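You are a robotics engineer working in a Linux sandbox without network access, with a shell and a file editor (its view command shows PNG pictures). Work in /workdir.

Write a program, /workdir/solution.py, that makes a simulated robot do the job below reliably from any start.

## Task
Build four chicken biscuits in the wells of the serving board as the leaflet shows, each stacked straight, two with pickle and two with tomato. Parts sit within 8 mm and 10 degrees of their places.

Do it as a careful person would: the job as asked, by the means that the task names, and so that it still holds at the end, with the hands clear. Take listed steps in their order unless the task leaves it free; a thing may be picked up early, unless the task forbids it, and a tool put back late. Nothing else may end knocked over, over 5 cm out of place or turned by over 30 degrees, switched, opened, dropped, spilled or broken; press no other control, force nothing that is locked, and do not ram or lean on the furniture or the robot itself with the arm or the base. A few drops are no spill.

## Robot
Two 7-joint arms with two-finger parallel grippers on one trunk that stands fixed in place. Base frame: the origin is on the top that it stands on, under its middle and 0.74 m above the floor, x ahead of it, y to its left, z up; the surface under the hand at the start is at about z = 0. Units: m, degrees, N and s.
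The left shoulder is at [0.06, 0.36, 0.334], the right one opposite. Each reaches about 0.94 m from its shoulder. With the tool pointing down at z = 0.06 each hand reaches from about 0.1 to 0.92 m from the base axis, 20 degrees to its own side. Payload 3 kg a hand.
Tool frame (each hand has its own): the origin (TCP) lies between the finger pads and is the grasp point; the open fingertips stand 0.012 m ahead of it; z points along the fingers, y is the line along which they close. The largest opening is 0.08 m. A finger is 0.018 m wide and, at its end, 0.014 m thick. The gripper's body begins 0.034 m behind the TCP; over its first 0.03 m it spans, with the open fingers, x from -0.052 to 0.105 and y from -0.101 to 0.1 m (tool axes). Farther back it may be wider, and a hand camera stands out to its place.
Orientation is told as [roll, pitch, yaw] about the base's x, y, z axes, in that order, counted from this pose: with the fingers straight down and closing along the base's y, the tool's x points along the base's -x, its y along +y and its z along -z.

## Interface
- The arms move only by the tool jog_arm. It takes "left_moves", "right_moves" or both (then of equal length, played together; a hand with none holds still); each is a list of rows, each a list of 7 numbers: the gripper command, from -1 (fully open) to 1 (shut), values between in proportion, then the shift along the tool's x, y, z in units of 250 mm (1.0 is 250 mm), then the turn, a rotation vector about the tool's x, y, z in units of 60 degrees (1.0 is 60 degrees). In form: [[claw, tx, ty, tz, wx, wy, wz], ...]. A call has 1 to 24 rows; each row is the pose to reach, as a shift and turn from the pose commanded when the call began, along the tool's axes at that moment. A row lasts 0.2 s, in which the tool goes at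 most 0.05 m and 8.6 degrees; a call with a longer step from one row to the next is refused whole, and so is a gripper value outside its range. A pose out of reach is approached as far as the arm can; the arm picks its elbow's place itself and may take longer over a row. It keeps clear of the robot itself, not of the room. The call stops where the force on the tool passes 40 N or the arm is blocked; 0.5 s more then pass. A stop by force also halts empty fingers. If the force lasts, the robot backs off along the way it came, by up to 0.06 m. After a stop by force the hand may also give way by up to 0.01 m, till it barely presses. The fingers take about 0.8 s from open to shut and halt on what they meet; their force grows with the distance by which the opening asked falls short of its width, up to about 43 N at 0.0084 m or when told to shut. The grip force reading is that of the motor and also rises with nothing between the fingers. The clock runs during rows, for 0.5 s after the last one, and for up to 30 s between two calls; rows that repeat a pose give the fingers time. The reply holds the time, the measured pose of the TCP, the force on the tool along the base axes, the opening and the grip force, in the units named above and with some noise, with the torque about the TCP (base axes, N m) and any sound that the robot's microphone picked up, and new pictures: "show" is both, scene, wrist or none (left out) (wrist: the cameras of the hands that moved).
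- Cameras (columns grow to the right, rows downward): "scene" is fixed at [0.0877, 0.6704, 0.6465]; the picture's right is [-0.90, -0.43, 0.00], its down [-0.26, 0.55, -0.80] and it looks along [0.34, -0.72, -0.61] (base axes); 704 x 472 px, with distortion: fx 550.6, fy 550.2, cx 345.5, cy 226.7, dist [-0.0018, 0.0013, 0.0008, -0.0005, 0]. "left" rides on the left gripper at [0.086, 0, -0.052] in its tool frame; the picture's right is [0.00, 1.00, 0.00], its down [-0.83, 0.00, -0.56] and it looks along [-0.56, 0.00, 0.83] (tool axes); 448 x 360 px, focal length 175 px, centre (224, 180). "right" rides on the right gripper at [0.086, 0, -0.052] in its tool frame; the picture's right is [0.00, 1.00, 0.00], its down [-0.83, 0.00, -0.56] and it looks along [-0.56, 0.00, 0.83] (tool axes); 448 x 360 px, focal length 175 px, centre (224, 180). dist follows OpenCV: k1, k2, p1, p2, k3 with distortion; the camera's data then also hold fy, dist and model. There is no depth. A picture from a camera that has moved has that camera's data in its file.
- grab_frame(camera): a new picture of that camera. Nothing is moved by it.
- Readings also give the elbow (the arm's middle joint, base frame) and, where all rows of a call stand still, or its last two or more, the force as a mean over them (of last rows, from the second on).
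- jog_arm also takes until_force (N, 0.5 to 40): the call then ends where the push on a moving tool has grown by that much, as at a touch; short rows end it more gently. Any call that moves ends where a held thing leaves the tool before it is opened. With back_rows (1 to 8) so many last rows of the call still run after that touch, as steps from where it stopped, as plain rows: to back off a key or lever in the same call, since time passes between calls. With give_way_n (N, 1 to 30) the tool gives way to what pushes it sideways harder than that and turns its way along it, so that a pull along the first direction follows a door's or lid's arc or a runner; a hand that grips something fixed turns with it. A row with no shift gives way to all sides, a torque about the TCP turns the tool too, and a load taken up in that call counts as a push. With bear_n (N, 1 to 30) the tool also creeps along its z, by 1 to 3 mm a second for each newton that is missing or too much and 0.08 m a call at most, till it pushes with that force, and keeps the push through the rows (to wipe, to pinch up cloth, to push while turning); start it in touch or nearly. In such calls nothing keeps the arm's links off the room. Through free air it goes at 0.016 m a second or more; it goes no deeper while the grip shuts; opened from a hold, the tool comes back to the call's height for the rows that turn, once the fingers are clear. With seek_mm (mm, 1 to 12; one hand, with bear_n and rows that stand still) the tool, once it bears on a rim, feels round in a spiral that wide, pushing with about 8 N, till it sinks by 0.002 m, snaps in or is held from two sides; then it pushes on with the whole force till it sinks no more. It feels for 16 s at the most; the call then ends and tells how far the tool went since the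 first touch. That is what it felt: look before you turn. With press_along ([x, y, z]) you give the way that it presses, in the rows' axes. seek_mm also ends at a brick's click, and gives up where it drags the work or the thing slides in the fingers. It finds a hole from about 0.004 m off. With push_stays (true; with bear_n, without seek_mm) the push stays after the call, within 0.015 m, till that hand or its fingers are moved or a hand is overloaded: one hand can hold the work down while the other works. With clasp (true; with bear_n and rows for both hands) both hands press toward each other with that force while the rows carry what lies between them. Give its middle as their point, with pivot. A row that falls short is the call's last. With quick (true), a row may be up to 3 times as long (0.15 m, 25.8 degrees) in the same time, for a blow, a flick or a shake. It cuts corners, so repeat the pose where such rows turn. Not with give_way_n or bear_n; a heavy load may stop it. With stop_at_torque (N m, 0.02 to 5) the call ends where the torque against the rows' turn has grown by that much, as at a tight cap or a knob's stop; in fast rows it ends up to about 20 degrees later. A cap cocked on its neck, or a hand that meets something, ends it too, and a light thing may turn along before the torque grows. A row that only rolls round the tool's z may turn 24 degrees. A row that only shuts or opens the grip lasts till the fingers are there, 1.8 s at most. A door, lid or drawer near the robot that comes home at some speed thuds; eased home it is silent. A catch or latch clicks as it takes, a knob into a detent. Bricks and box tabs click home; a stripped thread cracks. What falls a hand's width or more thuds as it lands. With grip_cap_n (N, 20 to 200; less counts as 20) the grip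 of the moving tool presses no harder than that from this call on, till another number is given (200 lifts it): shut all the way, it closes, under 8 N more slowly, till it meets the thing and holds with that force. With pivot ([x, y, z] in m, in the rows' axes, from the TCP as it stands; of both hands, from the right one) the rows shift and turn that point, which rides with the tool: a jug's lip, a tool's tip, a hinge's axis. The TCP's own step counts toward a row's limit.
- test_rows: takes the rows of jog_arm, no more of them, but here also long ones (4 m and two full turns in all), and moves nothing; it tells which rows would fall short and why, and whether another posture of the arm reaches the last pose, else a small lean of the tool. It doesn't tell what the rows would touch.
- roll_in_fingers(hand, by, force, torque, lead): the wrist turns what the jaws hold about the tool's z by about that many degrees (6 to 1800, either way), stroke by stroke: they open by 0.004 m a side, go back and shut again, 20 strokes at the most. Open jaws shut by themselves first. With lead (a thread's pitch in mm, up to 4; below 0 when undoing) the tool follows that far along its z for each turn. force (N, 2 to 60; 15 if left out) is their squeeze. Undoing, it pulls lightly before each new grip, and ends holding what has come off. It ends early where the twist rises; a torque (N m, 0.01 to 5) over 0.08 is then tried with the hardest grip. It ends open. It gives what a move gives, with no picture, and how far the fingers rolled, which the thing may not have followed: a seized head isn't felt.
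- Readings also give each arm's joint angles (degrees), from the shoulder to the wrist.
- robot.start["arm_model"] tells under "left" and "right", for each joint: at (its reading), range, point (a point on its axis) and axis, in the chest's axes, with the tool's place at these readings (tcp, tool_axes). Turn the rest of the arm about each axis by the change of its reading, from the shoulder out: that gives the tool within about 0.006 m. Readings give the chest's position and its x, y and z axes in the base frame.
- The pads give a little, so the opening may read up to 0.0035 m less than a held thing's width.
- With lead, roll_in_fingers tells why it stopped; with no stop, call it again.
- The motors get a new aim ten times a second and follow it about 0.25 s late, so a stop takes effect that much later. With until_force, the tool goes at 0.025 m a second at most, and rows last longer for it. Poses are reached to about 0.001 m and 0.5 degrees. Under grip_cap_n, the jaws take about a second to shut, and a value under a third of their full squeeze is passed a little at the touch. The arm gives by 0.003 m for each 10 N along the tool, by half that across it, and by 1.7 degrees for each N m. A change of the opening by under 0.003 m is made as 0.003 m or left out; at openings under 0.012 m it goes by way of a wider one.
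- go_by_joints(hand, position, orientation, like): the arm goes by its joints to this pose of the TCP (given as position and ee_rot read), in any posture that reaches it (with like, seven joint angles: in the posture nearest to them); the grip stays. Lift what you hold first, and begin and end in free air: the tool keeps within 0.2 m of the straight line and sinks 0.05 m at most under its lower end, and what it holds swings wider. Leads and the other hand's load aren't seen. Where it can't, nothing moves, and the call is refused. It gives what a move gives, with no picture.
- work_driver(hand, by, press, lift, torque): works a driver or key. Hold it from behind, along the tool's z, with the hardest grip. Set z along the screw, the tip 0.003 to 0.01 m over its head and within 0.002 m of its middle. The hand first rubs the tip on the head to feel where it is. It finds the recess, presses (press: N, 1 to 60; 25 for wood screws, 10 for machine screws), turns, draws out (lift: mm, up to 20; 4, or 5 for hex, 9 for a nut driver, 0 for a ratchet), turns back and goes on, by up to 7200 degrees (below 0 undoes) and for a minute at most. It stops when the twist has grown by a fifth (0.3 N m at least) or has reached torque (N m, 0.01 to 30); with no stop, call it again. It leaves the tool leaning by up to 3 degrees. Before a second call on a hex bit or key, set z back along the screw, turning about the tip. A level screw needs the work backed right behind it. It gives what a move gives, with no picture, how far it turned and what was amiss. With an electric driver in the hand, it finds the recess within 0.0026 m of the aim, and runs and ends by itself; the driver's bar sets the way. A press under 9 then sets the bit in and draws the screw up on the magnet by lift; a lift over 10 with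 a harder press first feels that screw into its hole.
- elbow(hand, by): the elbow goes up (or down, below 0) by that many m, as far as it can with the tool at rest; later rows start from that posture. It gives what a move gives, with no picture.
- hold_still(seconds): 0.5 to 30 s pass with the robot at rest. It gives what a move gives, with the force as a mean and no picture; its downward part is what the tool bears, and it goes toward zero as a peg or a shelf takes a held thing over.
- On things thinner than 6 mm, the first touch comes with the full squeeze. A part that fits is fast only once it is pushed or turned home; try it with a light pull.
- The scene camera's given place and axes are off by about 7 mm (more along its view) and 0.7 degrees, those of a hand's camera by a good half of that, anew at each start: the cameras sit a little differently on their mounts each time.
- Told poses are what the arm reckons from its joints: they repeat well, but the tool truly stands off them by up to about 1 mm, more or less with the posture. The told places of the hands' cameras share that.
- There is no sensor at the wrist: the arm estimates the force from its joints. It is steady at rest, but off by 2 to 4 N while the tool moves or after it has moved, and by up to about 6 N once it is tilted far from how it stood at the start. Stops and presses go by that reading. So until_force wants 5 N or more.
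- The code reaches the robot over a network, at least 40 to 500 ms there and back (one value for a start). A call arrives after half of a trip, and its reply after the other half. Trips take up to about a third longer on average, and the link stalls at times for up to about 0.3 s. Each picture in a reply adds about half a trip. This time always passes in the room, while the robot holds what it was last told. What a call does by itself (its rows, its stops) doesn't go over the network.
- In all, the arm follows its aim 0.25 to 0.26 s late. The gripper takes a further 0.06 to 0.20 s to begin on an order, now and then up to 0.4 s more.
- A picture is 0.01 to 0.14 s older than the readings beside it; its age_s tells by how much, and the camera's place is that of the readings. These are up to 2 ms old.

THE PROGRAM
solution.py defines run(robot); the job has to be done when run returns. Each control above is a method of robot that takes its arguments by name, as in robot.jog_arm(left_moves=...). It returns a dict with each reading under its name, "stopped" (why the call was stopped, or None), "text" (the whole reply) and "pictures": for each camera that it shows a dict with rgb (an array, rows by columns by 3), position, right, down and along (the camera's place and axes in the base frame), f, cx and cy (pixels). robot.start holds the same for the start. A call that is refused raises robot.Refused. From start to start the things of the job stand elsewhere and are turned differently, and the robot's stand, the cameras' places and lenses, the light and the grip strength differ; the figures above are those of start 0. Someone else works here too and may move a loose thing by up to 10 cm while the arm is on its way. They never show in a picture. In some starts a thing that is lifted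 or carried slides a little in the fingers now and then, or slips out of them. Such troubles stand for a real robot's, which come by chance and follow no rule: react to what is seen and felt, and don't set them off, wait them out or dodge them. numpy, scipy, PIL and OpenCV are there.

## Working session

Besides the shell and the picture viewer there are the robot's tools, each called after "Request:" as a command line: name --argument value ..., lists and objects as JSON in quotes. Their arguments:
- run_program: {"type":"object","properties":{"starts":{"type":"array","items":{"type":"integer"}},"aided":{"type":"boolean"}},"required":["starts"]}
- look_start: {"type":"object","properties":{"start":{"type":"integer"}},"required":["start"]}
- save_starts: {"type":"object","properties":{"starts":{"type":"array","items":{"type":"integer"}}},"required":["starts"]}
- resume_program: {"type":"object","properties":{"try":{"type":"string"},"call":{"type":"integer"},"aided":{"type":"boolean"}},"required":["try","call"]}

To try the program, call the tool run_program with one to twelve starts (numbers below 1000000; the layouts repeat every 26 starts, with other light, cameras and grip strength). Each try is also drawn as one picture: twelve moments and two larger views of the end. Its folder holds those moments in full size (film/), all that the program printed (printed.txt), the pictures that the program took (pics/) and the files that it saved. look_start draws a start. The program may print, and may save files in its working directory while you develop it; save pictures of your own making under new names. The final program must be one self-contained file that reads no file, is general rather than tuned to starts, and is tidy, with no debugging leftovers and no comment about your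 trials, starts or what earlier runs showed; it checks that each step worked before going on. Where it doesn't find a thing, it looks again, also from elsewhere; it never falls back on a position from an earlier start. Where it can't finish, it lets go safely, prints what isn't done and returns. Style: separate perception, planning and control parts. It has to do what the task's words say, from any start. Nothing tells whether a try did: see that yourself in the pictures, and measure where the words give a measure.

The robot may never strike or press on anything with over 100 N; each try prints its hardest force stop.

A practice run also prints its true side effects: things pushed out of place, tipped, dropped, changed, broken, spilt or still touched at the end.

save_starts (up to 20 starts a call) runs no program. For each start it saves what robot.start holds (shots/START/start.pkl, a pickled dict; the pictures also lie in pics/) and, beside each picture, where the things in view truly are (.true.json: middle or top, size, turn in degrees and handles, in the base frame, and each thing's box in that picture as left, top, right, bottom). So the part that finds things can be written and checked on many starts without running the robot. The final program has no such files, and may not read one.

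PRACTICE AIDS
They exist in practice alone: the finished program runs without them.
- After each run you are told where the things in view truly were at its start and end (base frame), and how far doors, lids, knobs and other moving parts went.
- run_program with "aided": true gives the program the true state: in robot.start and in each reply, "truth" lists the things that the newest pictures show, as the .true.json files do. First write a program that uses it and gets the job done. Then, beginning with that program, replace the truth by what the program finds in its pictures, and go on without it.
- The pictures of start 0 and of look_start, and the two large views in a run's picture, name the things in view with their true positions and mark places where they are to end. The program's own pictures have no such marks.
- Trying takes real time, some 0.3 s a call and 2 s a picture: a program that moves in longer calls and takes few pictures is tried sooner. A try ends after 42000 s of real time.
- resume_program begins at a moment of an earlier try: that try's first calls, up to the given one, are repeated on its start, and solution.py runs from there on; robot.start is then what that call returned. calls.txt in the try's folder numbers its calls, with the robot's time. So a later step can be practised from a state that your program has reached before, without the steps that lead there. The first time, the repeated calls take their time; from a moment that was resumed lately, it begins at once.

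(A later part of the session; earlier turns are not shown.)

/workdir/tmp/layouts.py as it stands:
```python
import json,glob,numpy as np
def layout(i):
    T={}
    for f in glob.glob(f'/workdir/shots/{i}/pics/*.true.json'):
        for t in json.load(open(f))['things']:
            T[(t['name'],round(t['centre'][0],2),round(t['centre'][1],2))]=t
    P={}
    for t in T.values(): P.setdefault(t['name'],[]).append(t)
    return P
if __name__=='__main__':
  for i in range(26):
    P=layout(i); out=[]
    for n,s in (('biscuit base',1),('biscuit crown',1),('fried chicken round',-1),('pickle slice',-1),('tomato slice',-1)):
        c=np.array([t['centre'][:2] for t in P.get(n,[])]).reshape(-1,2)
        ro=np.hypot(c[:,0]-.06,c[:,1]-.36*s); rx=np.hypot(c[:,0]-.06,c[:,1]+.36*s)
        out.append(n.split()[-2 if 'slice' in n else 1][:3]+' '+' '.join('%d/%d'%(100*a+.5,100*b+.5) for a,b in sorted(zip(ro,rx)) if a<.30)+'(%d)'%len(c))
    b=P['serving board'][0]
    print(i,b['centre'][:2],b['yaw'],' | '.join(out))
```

View /workdir/tmp/a.png

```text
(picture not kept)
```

```bash
cd /workdir; mkdir -p src; cat > tmp/col.py <<'EOF'
import pickle,glob,json,numpy as np,cv2,sys
sys.path.insert(0,'tmp')
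from layouts import layout
def proj(pic,P):
    A=np.array([pic['right'],pic['down'],pic['along']]); c=(np.array(P)-pic['position'])@A.T
    return np.stack([pic['cx']+pic['f']*c[...,0]/c[...,2],pic['cy']+pic['f']*c[...,1]/c[...,2]],-1),c[...,2]
items=[]
for f in sorted(glob.glob('runs/018*/rec.pkl')):
    for r in pickle.load(open(f,'rb')): items.append((f+r['hand'],r['pic'],r['truth']))
for i in range(26):
    s=pickle.load(open(f'shots/{i}/start.pkl','rb'))
    for h in ('left','right'):
        items.append((f'{i}{h}',s['pictures'][h],[t for v in layout(i).values() for t in v]))
S={}
for tag,pic,T in items:
    rgb=pic['rgb'].astype(np.float32)
    for t in T:
        if t['name'] in('corn cob',): continue
        c=np.array(t['centre']); c[2]=t['foot_top_z'][1]
        r=0.012 if 'board' not in t['name'] else 0.06
        g=np.array([[x,y,0] for x in np.linspace(-r,r,7) for y in np.linspace(-r,r,7)])
        uv,z=proj(pic,c+g)
        if (z<0.03).any() or uv.min()<2 or uv[:,0].max()>445 or uv[:,1].max()>225: continue
        m=np.median(rgb[uv[:,1].astype(int),uv[:,0].astype(int)],0)
        S.setdefault(t['name'],[]).append(m)
    S.setdefault('body',[]).append(np.median(rgb[335:355,150:300].reshape(-1,3),0))
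img=np.full((800,1000,3),255,np.uint8)
cols={'biscuit base':(0,200,200),'biscuit crown':(0,140,255),'fried chicken round':(20,60,140),'tomato slice':(0,0,255),'pickle slice':(0,180,0),'serving board':(0,0,0),'body':(200,0,0)}
for n,v in S.items():
    v=np.array(v); L=np.log(v+4); u=L[:,0]-L[:,1]; w=L[:,1]-L[:,2]
    print(n,len(v),'rgb',np.percentile(v,[2,50,98],0).astype(int).tolist(),'r/g',np.percentile(u,[2,50,98]).round(2),'g/b',np.percentile(w,[2,50,98]).round(2))
    for a,b in zip(u,w): cv2.circle(img,(int(200+a*500),int(700-b*400)),2,cols.get(n,(99,99,99)),-1)
cv2.line(img,(200,0),(200,800),(0,0,0)); cv2.line(img,(0,700),(1000,700),(0,0,0))
cv2.imwrite('tmp/a.png',img)
EOF
python tmp/col.py; python - <<'EOF'
import pickle
r=pickle.load(open('/workdir/runs/018_start0/rec.pkl','rb'))
print([(t['name'],t['centre'],t['size']) for t in r[0]['truth']][:20], len(r[0]['truth']))
print({k:v for k,v in r[0]['pic'].items() if k!='rgb'}, r[0]['p'], r[0]['rpy'])
print(r[0]['truth'][0])
EOF
```

```text
biscuit base 67 rgb [[124, 110, 83], [194, 179, 147], [254, 235, 195]] r/g [0.04 0.08 0.14] g/b [0.17 0.21 0.29]
biscuit crown 39 rgb [[126, 85, 16], [165, 114, 40], [230, 158, 69]] r/g [0.3  0.35 0.4 ] g/b [0.66 0.98 1.49]
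body 94 rgb [[73, 53, 26], [131, 122, 116], [177, 176, 169]] r/g [0.   0.06 0.28] g/b [-0.    0.08  0.65]
fried chicken round 82 rgb [[86, 42, 3], [134, 73, 22], [157, 94, 53]] r/g [0.46 0.58 0.68] g/b [0.45 1.08 1.87]
pickle slice 34 rgb [[107, 103, 26], [132, 139, 52], [186, 188, 135]] r/g [-0.08 -0.04  0.05] g/b [0.31 0.96 1.24]
tomato slice 31 rgb [[156, 44, 6], [184, 57, 20], [234, 177, 168]] r/g [0.28 1.13 1.21] g/b [0.05 0.88 1.65]
serving board 6 rgb [[49, 27, 5], [58, 34, 7], [74, 45, 18]] r/g [0.47 0.5  0.57] g/b [0.8  1.13 1.37]
[('serving board', [0.322, -0.05, 0.009], [0.2, 0.27, 0.017]), ('biscuit base', [0.202, 0.161, 0.012], [0.054, 0.054, 0.016]), ('fried chicken round', [0.232, -0.25, 0.013], [0.055, 0.055, 0.017]), ('pickle slice', [0.234, -0.35, 0.008], [0.042, 0.042, 0.008]), ('biscuit crown', [0.211, 0.261, 0.015], [0.054, 0.054, 0.022]), ('biscuit base', [0.272, 0.155, 0.012], [0.054, 0.054, 0.016]), ('fried chicken round', [0.302, -0.248, 0.013], [0.055, 0.055, 0.017]), ('tomato slice', [0.304, -0.348, 0.008], [0.048, 0.048, 0.008]), ('biscuit crown', [0.281, 0.254, 0.015], [0.054, 0.054, 0.022]), ('biscuit base', [0.341, 0.148, 0.012], [0.054, 0.054, 0.016]), ('fried chicken round', [0.372, -0.246, 0.013], [0.055, 0.055, 0.017]), ('tomato slice', [0.374, -0.346, 0.008], [0.048, 0.048, 0.008]), ('biscuit crown', [0.35, 0.248, 0.015], [0.054, 0.054, 0.022]), ('biscuit base', [0.411, 0.142, 0.012], [0.054, 0.054, 0.016]), ('fried chicken round', [0.442, -0.245, 0.013], [0.055, 0.055, 0.017]), ('pickle slice', [0.444, -0.345, 0.008], [0.042, 0.042, 0.008])] 16
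{'position': array([0.2904, 0.2594, 0.278 ]), 'right': array([ 7.e-04,  1.e+00, -2.e-04]), 'down': array([ 9.973e-01, -7.000e-04,  7.460e-02]), 'along': array([ 7.460e-02, -2.000e-04, -9.973e-01]), 'f': 174.8, 'cx': 224.0, 'cy': 180.0, 'age_s': 0.018} [0.3397, 0.2597, 0.19] [0.0, 30.0, 0.0]
{'name': 'serving board', 'centre': [0.322, -0.05, 0.009], 'size': [0.2, 0.27, 0.017], 'yaw': -82.0, 'tilt': 0, 'foot_top_z': [0.0, 0.017]}
```

View /workdir/tmp/a.png

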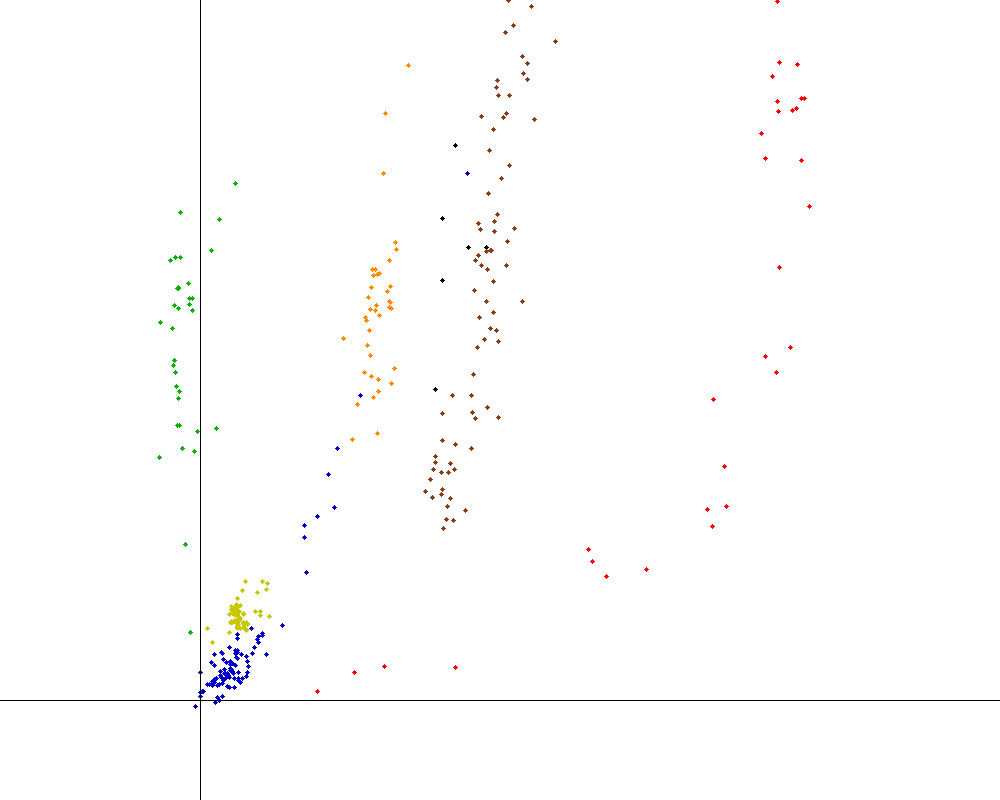

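```bash
cd /workdir; cat > tmp/feat.py <<'EOF'
import pickle,numpy as np,cv2
rows=[]
for s,idx in ((9,0),(9,1),(12,0),(12,6)):
    r=pickle.load(open(f'runs/018_start{s}/rec.pkl','rb'))[idx]
    rgb=cv2.GaussianBlur(r['pic']['rgb'].astype(np.float32),(0,0),0.8); L=np.log(rgb+4)
    u=L[...,0]-L[...,1]; v=L[...,1]-L[...,2]
    hue=np.degrees(np.arctan2(np.sqrt(3)*(rgb[...,1]-rgb[...,2]),2*rgb[...,0]-rgb[...,1]-rgb[...,2]))
    cm=lambda a,lo,hi: cv2.applyColorMap(np.clip((a-lo)/(hi-lo)*255,0,255).astype(np.uint8),cv2.COLORMAP_TURBO)
    rows.append(np.hstack([r['pic']['rgb'][...,::-1],cm(u,-0.1,0.7),cm(v,-0.1,0.9),cm(hue,0,70)])[:300])
cv2.imwrite('tmp/a.png',np.vstack(rows))
for s in (0,9,12):
  for r in pickle.load(open(f'runs/018_start{s}/rec.pkl','rb')):
    rgb=cv2.GaussianBlur(r['pic']['rgb'].astype(np.float32),(0,0),1.5)[:230].reshape(-1,3); L=np.log(rgb+4)
    u=L[:,0]-L[:,1]; v=L[:,1]-L[:,2]; m=(abs(u)<0.12)&(abs(v)<0.14)&(rgb[:,1]>110)&(rgb.max(1)<250)
    print(s,r['tag'],r['hand'][0],m.sum(),'%.3f %.3f'%(np.median(u[m]),np.median(v[m])),'mean',rgb.mean(0).round(),end=' | ')
  print()
EOF
python tmp/feat.py
```

```text
0 A l 14418 0.009 -0.021 mean [116. 101.  87.] | 0 A r 15124 0.022 0.024 mean [115.  97.  77.] | 0 B l 13107 0.020 -0.013 mean [131. 112.  91.] | 0 B r 35055 0.025 0.029 mean [133. 114.  97.] | 0 C l 31201 0.011 -0.024 mean [131. 116. 100.] | 0 C r 28361 0.020 0.020 mean [110.  92.  75.] | 0 D l 20604 0.038 0.029 mean [127. 105.  85.] | 0 E l 5358 0.040 0.033 mean [92. 68. 48.] | 0 F l 3673 0.042 0.035 mean [98. 77. 57.] | 0 G l 4826 0.038 0.031 mean [110.  87.  68.] | 0 D r 19742 0.028 0.029 mean [128. 106.  86.] | 0 E r 2913 0.035 0.040 mean [75. 56. 38.] | 0 F r 1203 0.038 0.050 mean [77. 56. 36.] | 0 G r 3068 0.023 0.016 mean [101.  80.  61.]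 | 
9 A l 28349 -0.018 0.003 mean [137. 124. 105.] | 9 A r 16011 0.020 0.069 mean [125. 108.  84.] | 9 B l 17413 -0.001 0.014 mean [142. 127. 104.] | 9 B r 33335 0.021 0.073 mean [132. 116.  94.] | 9 C l 26070 -0.014 0.003 mean [133. 121. 101.] | 9 C r 33572 0.019 0.068 mean [134. 114.  89.] | 9 D l 23983 0.008 0.048 mean [144. 125. 100.] | 9 E l 6191 0.010 0.055 mean [101.  83.  60.] | 9 F l 3167 0.012 0.059 mean [100.  82.  60.] | 9 G l 7961 0.008 0.053 mean [118. 101.  80.] | 9 D r 24774 0.024 0.070 mean [142. 121.  95.] | 9 E r 10114 0.035 0.082 mean [106.  86.  61.] | 9 F r 2075 0.034 0.088 mean [93. 73. 49.] | 9 G r 9085 0.025 0.073 mean [127. 108.  83.] | 
12 A l 16222 -0.007 0.028 mean [117. 101.  78.] | 12 A r 19179 0.020 0.050 mean [122. 107.  83.] | 12 B l 22835 0.007 0.049 mean [123. 108.  84.] | 12 B r 27052 0.021 0.053 mean [122. 109.  84.] | 12 C l 32551 -0.007 0.032 mean [136. 121.  98.] | 12 C r 29761 0.021 0.054 mean [123. 108.  84.] | 12 D l 24161 0.017 0.069 mean [136. 117.  92.] | 12 E l 17692 0.018 0.071 mean [100.  77.  51.] | 12 F l 10316 0.017 0.068 mean [96. 74. 48.] | 12 G l 19418 0.016 0.069 mean [115.  93.  69.] | 12 D r 21131 0.025 0.057 mean [122. 104.  82.] | 12 E r 12632 0.037 0.077 mean [88. 65. 42.] | 12 F r 8545 0.046 0.090 mean [95. 75. 51.] | 12 G r 21188 0.027 0.060 mean [126. 101.  78.] | 
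```

View /workdir/tmp/a.png

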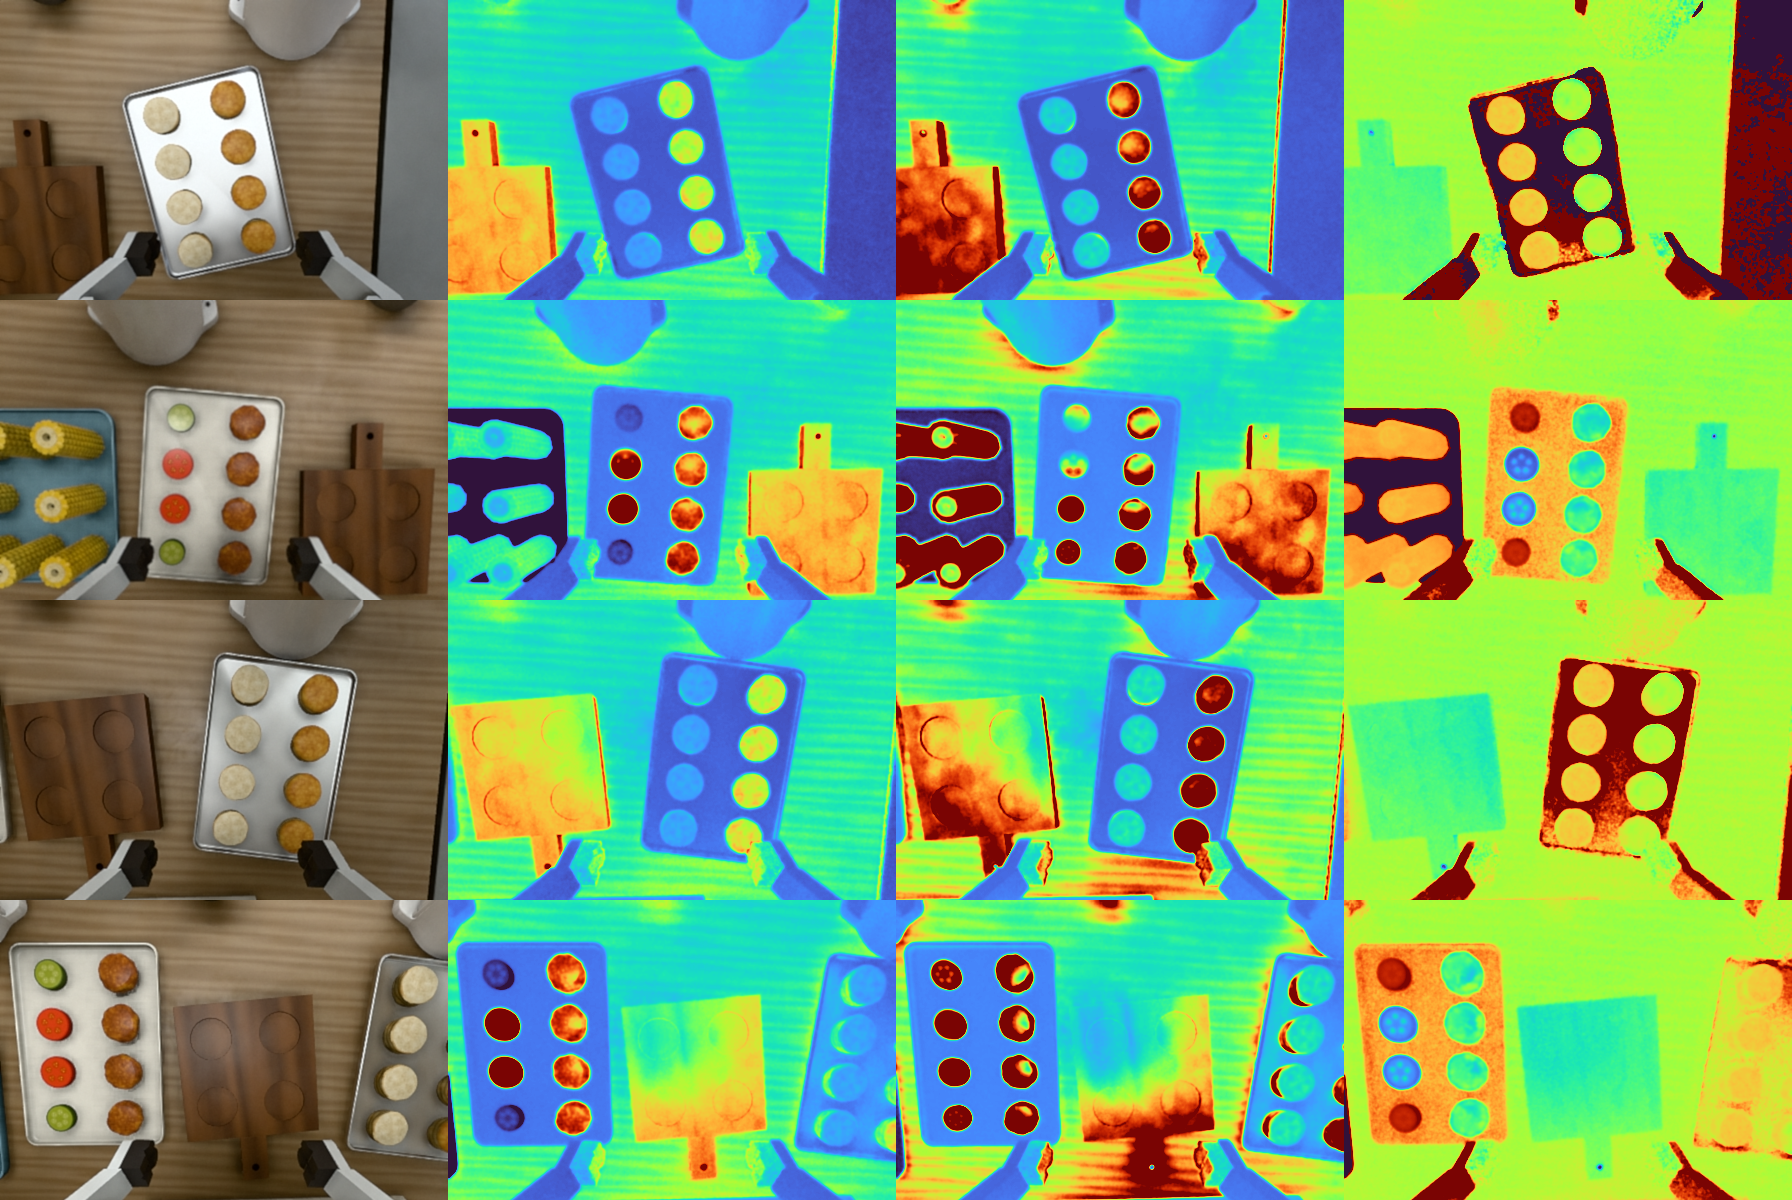

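```bash
cd /workdir; cat > tmp/zoom.py <<'EOF'
import pickle,numpy as np,cv2,sys
def proj(pic,P):
    A=np.array([pic['right'],pic['down'],pic['along']]); c=(np.array(P)-pic['position'])@A.T
    return np.stack([pic['cx']+pic['f']*c[...,0]/c[...,2],pic['cy']+pic['f']*c[...,1]/c[...,2]],-1)
fs=['runs/017_start12/pics/035_left.png','runs/017_start12/pics/038_left.png','runs/006_start0/pics/007_right.png','runs/005_start0/pics/058_right.png','runs/005_start0/pics/004_left.png','runs/005_start0/pics/025_left.png']
ims=[cv2.resize(cv2.imread(f),None,fx=1.4,fy=1.4,interpolation=cv2.INTER_CUBIC) for f in fs]
cv2.imwrite('tmp/a.png',np.vstack([np.hstack(ims[:3]),np.hstack(ims[3:])]))
EOF
python tmp/zoom.py
```

```text
(no output)
```

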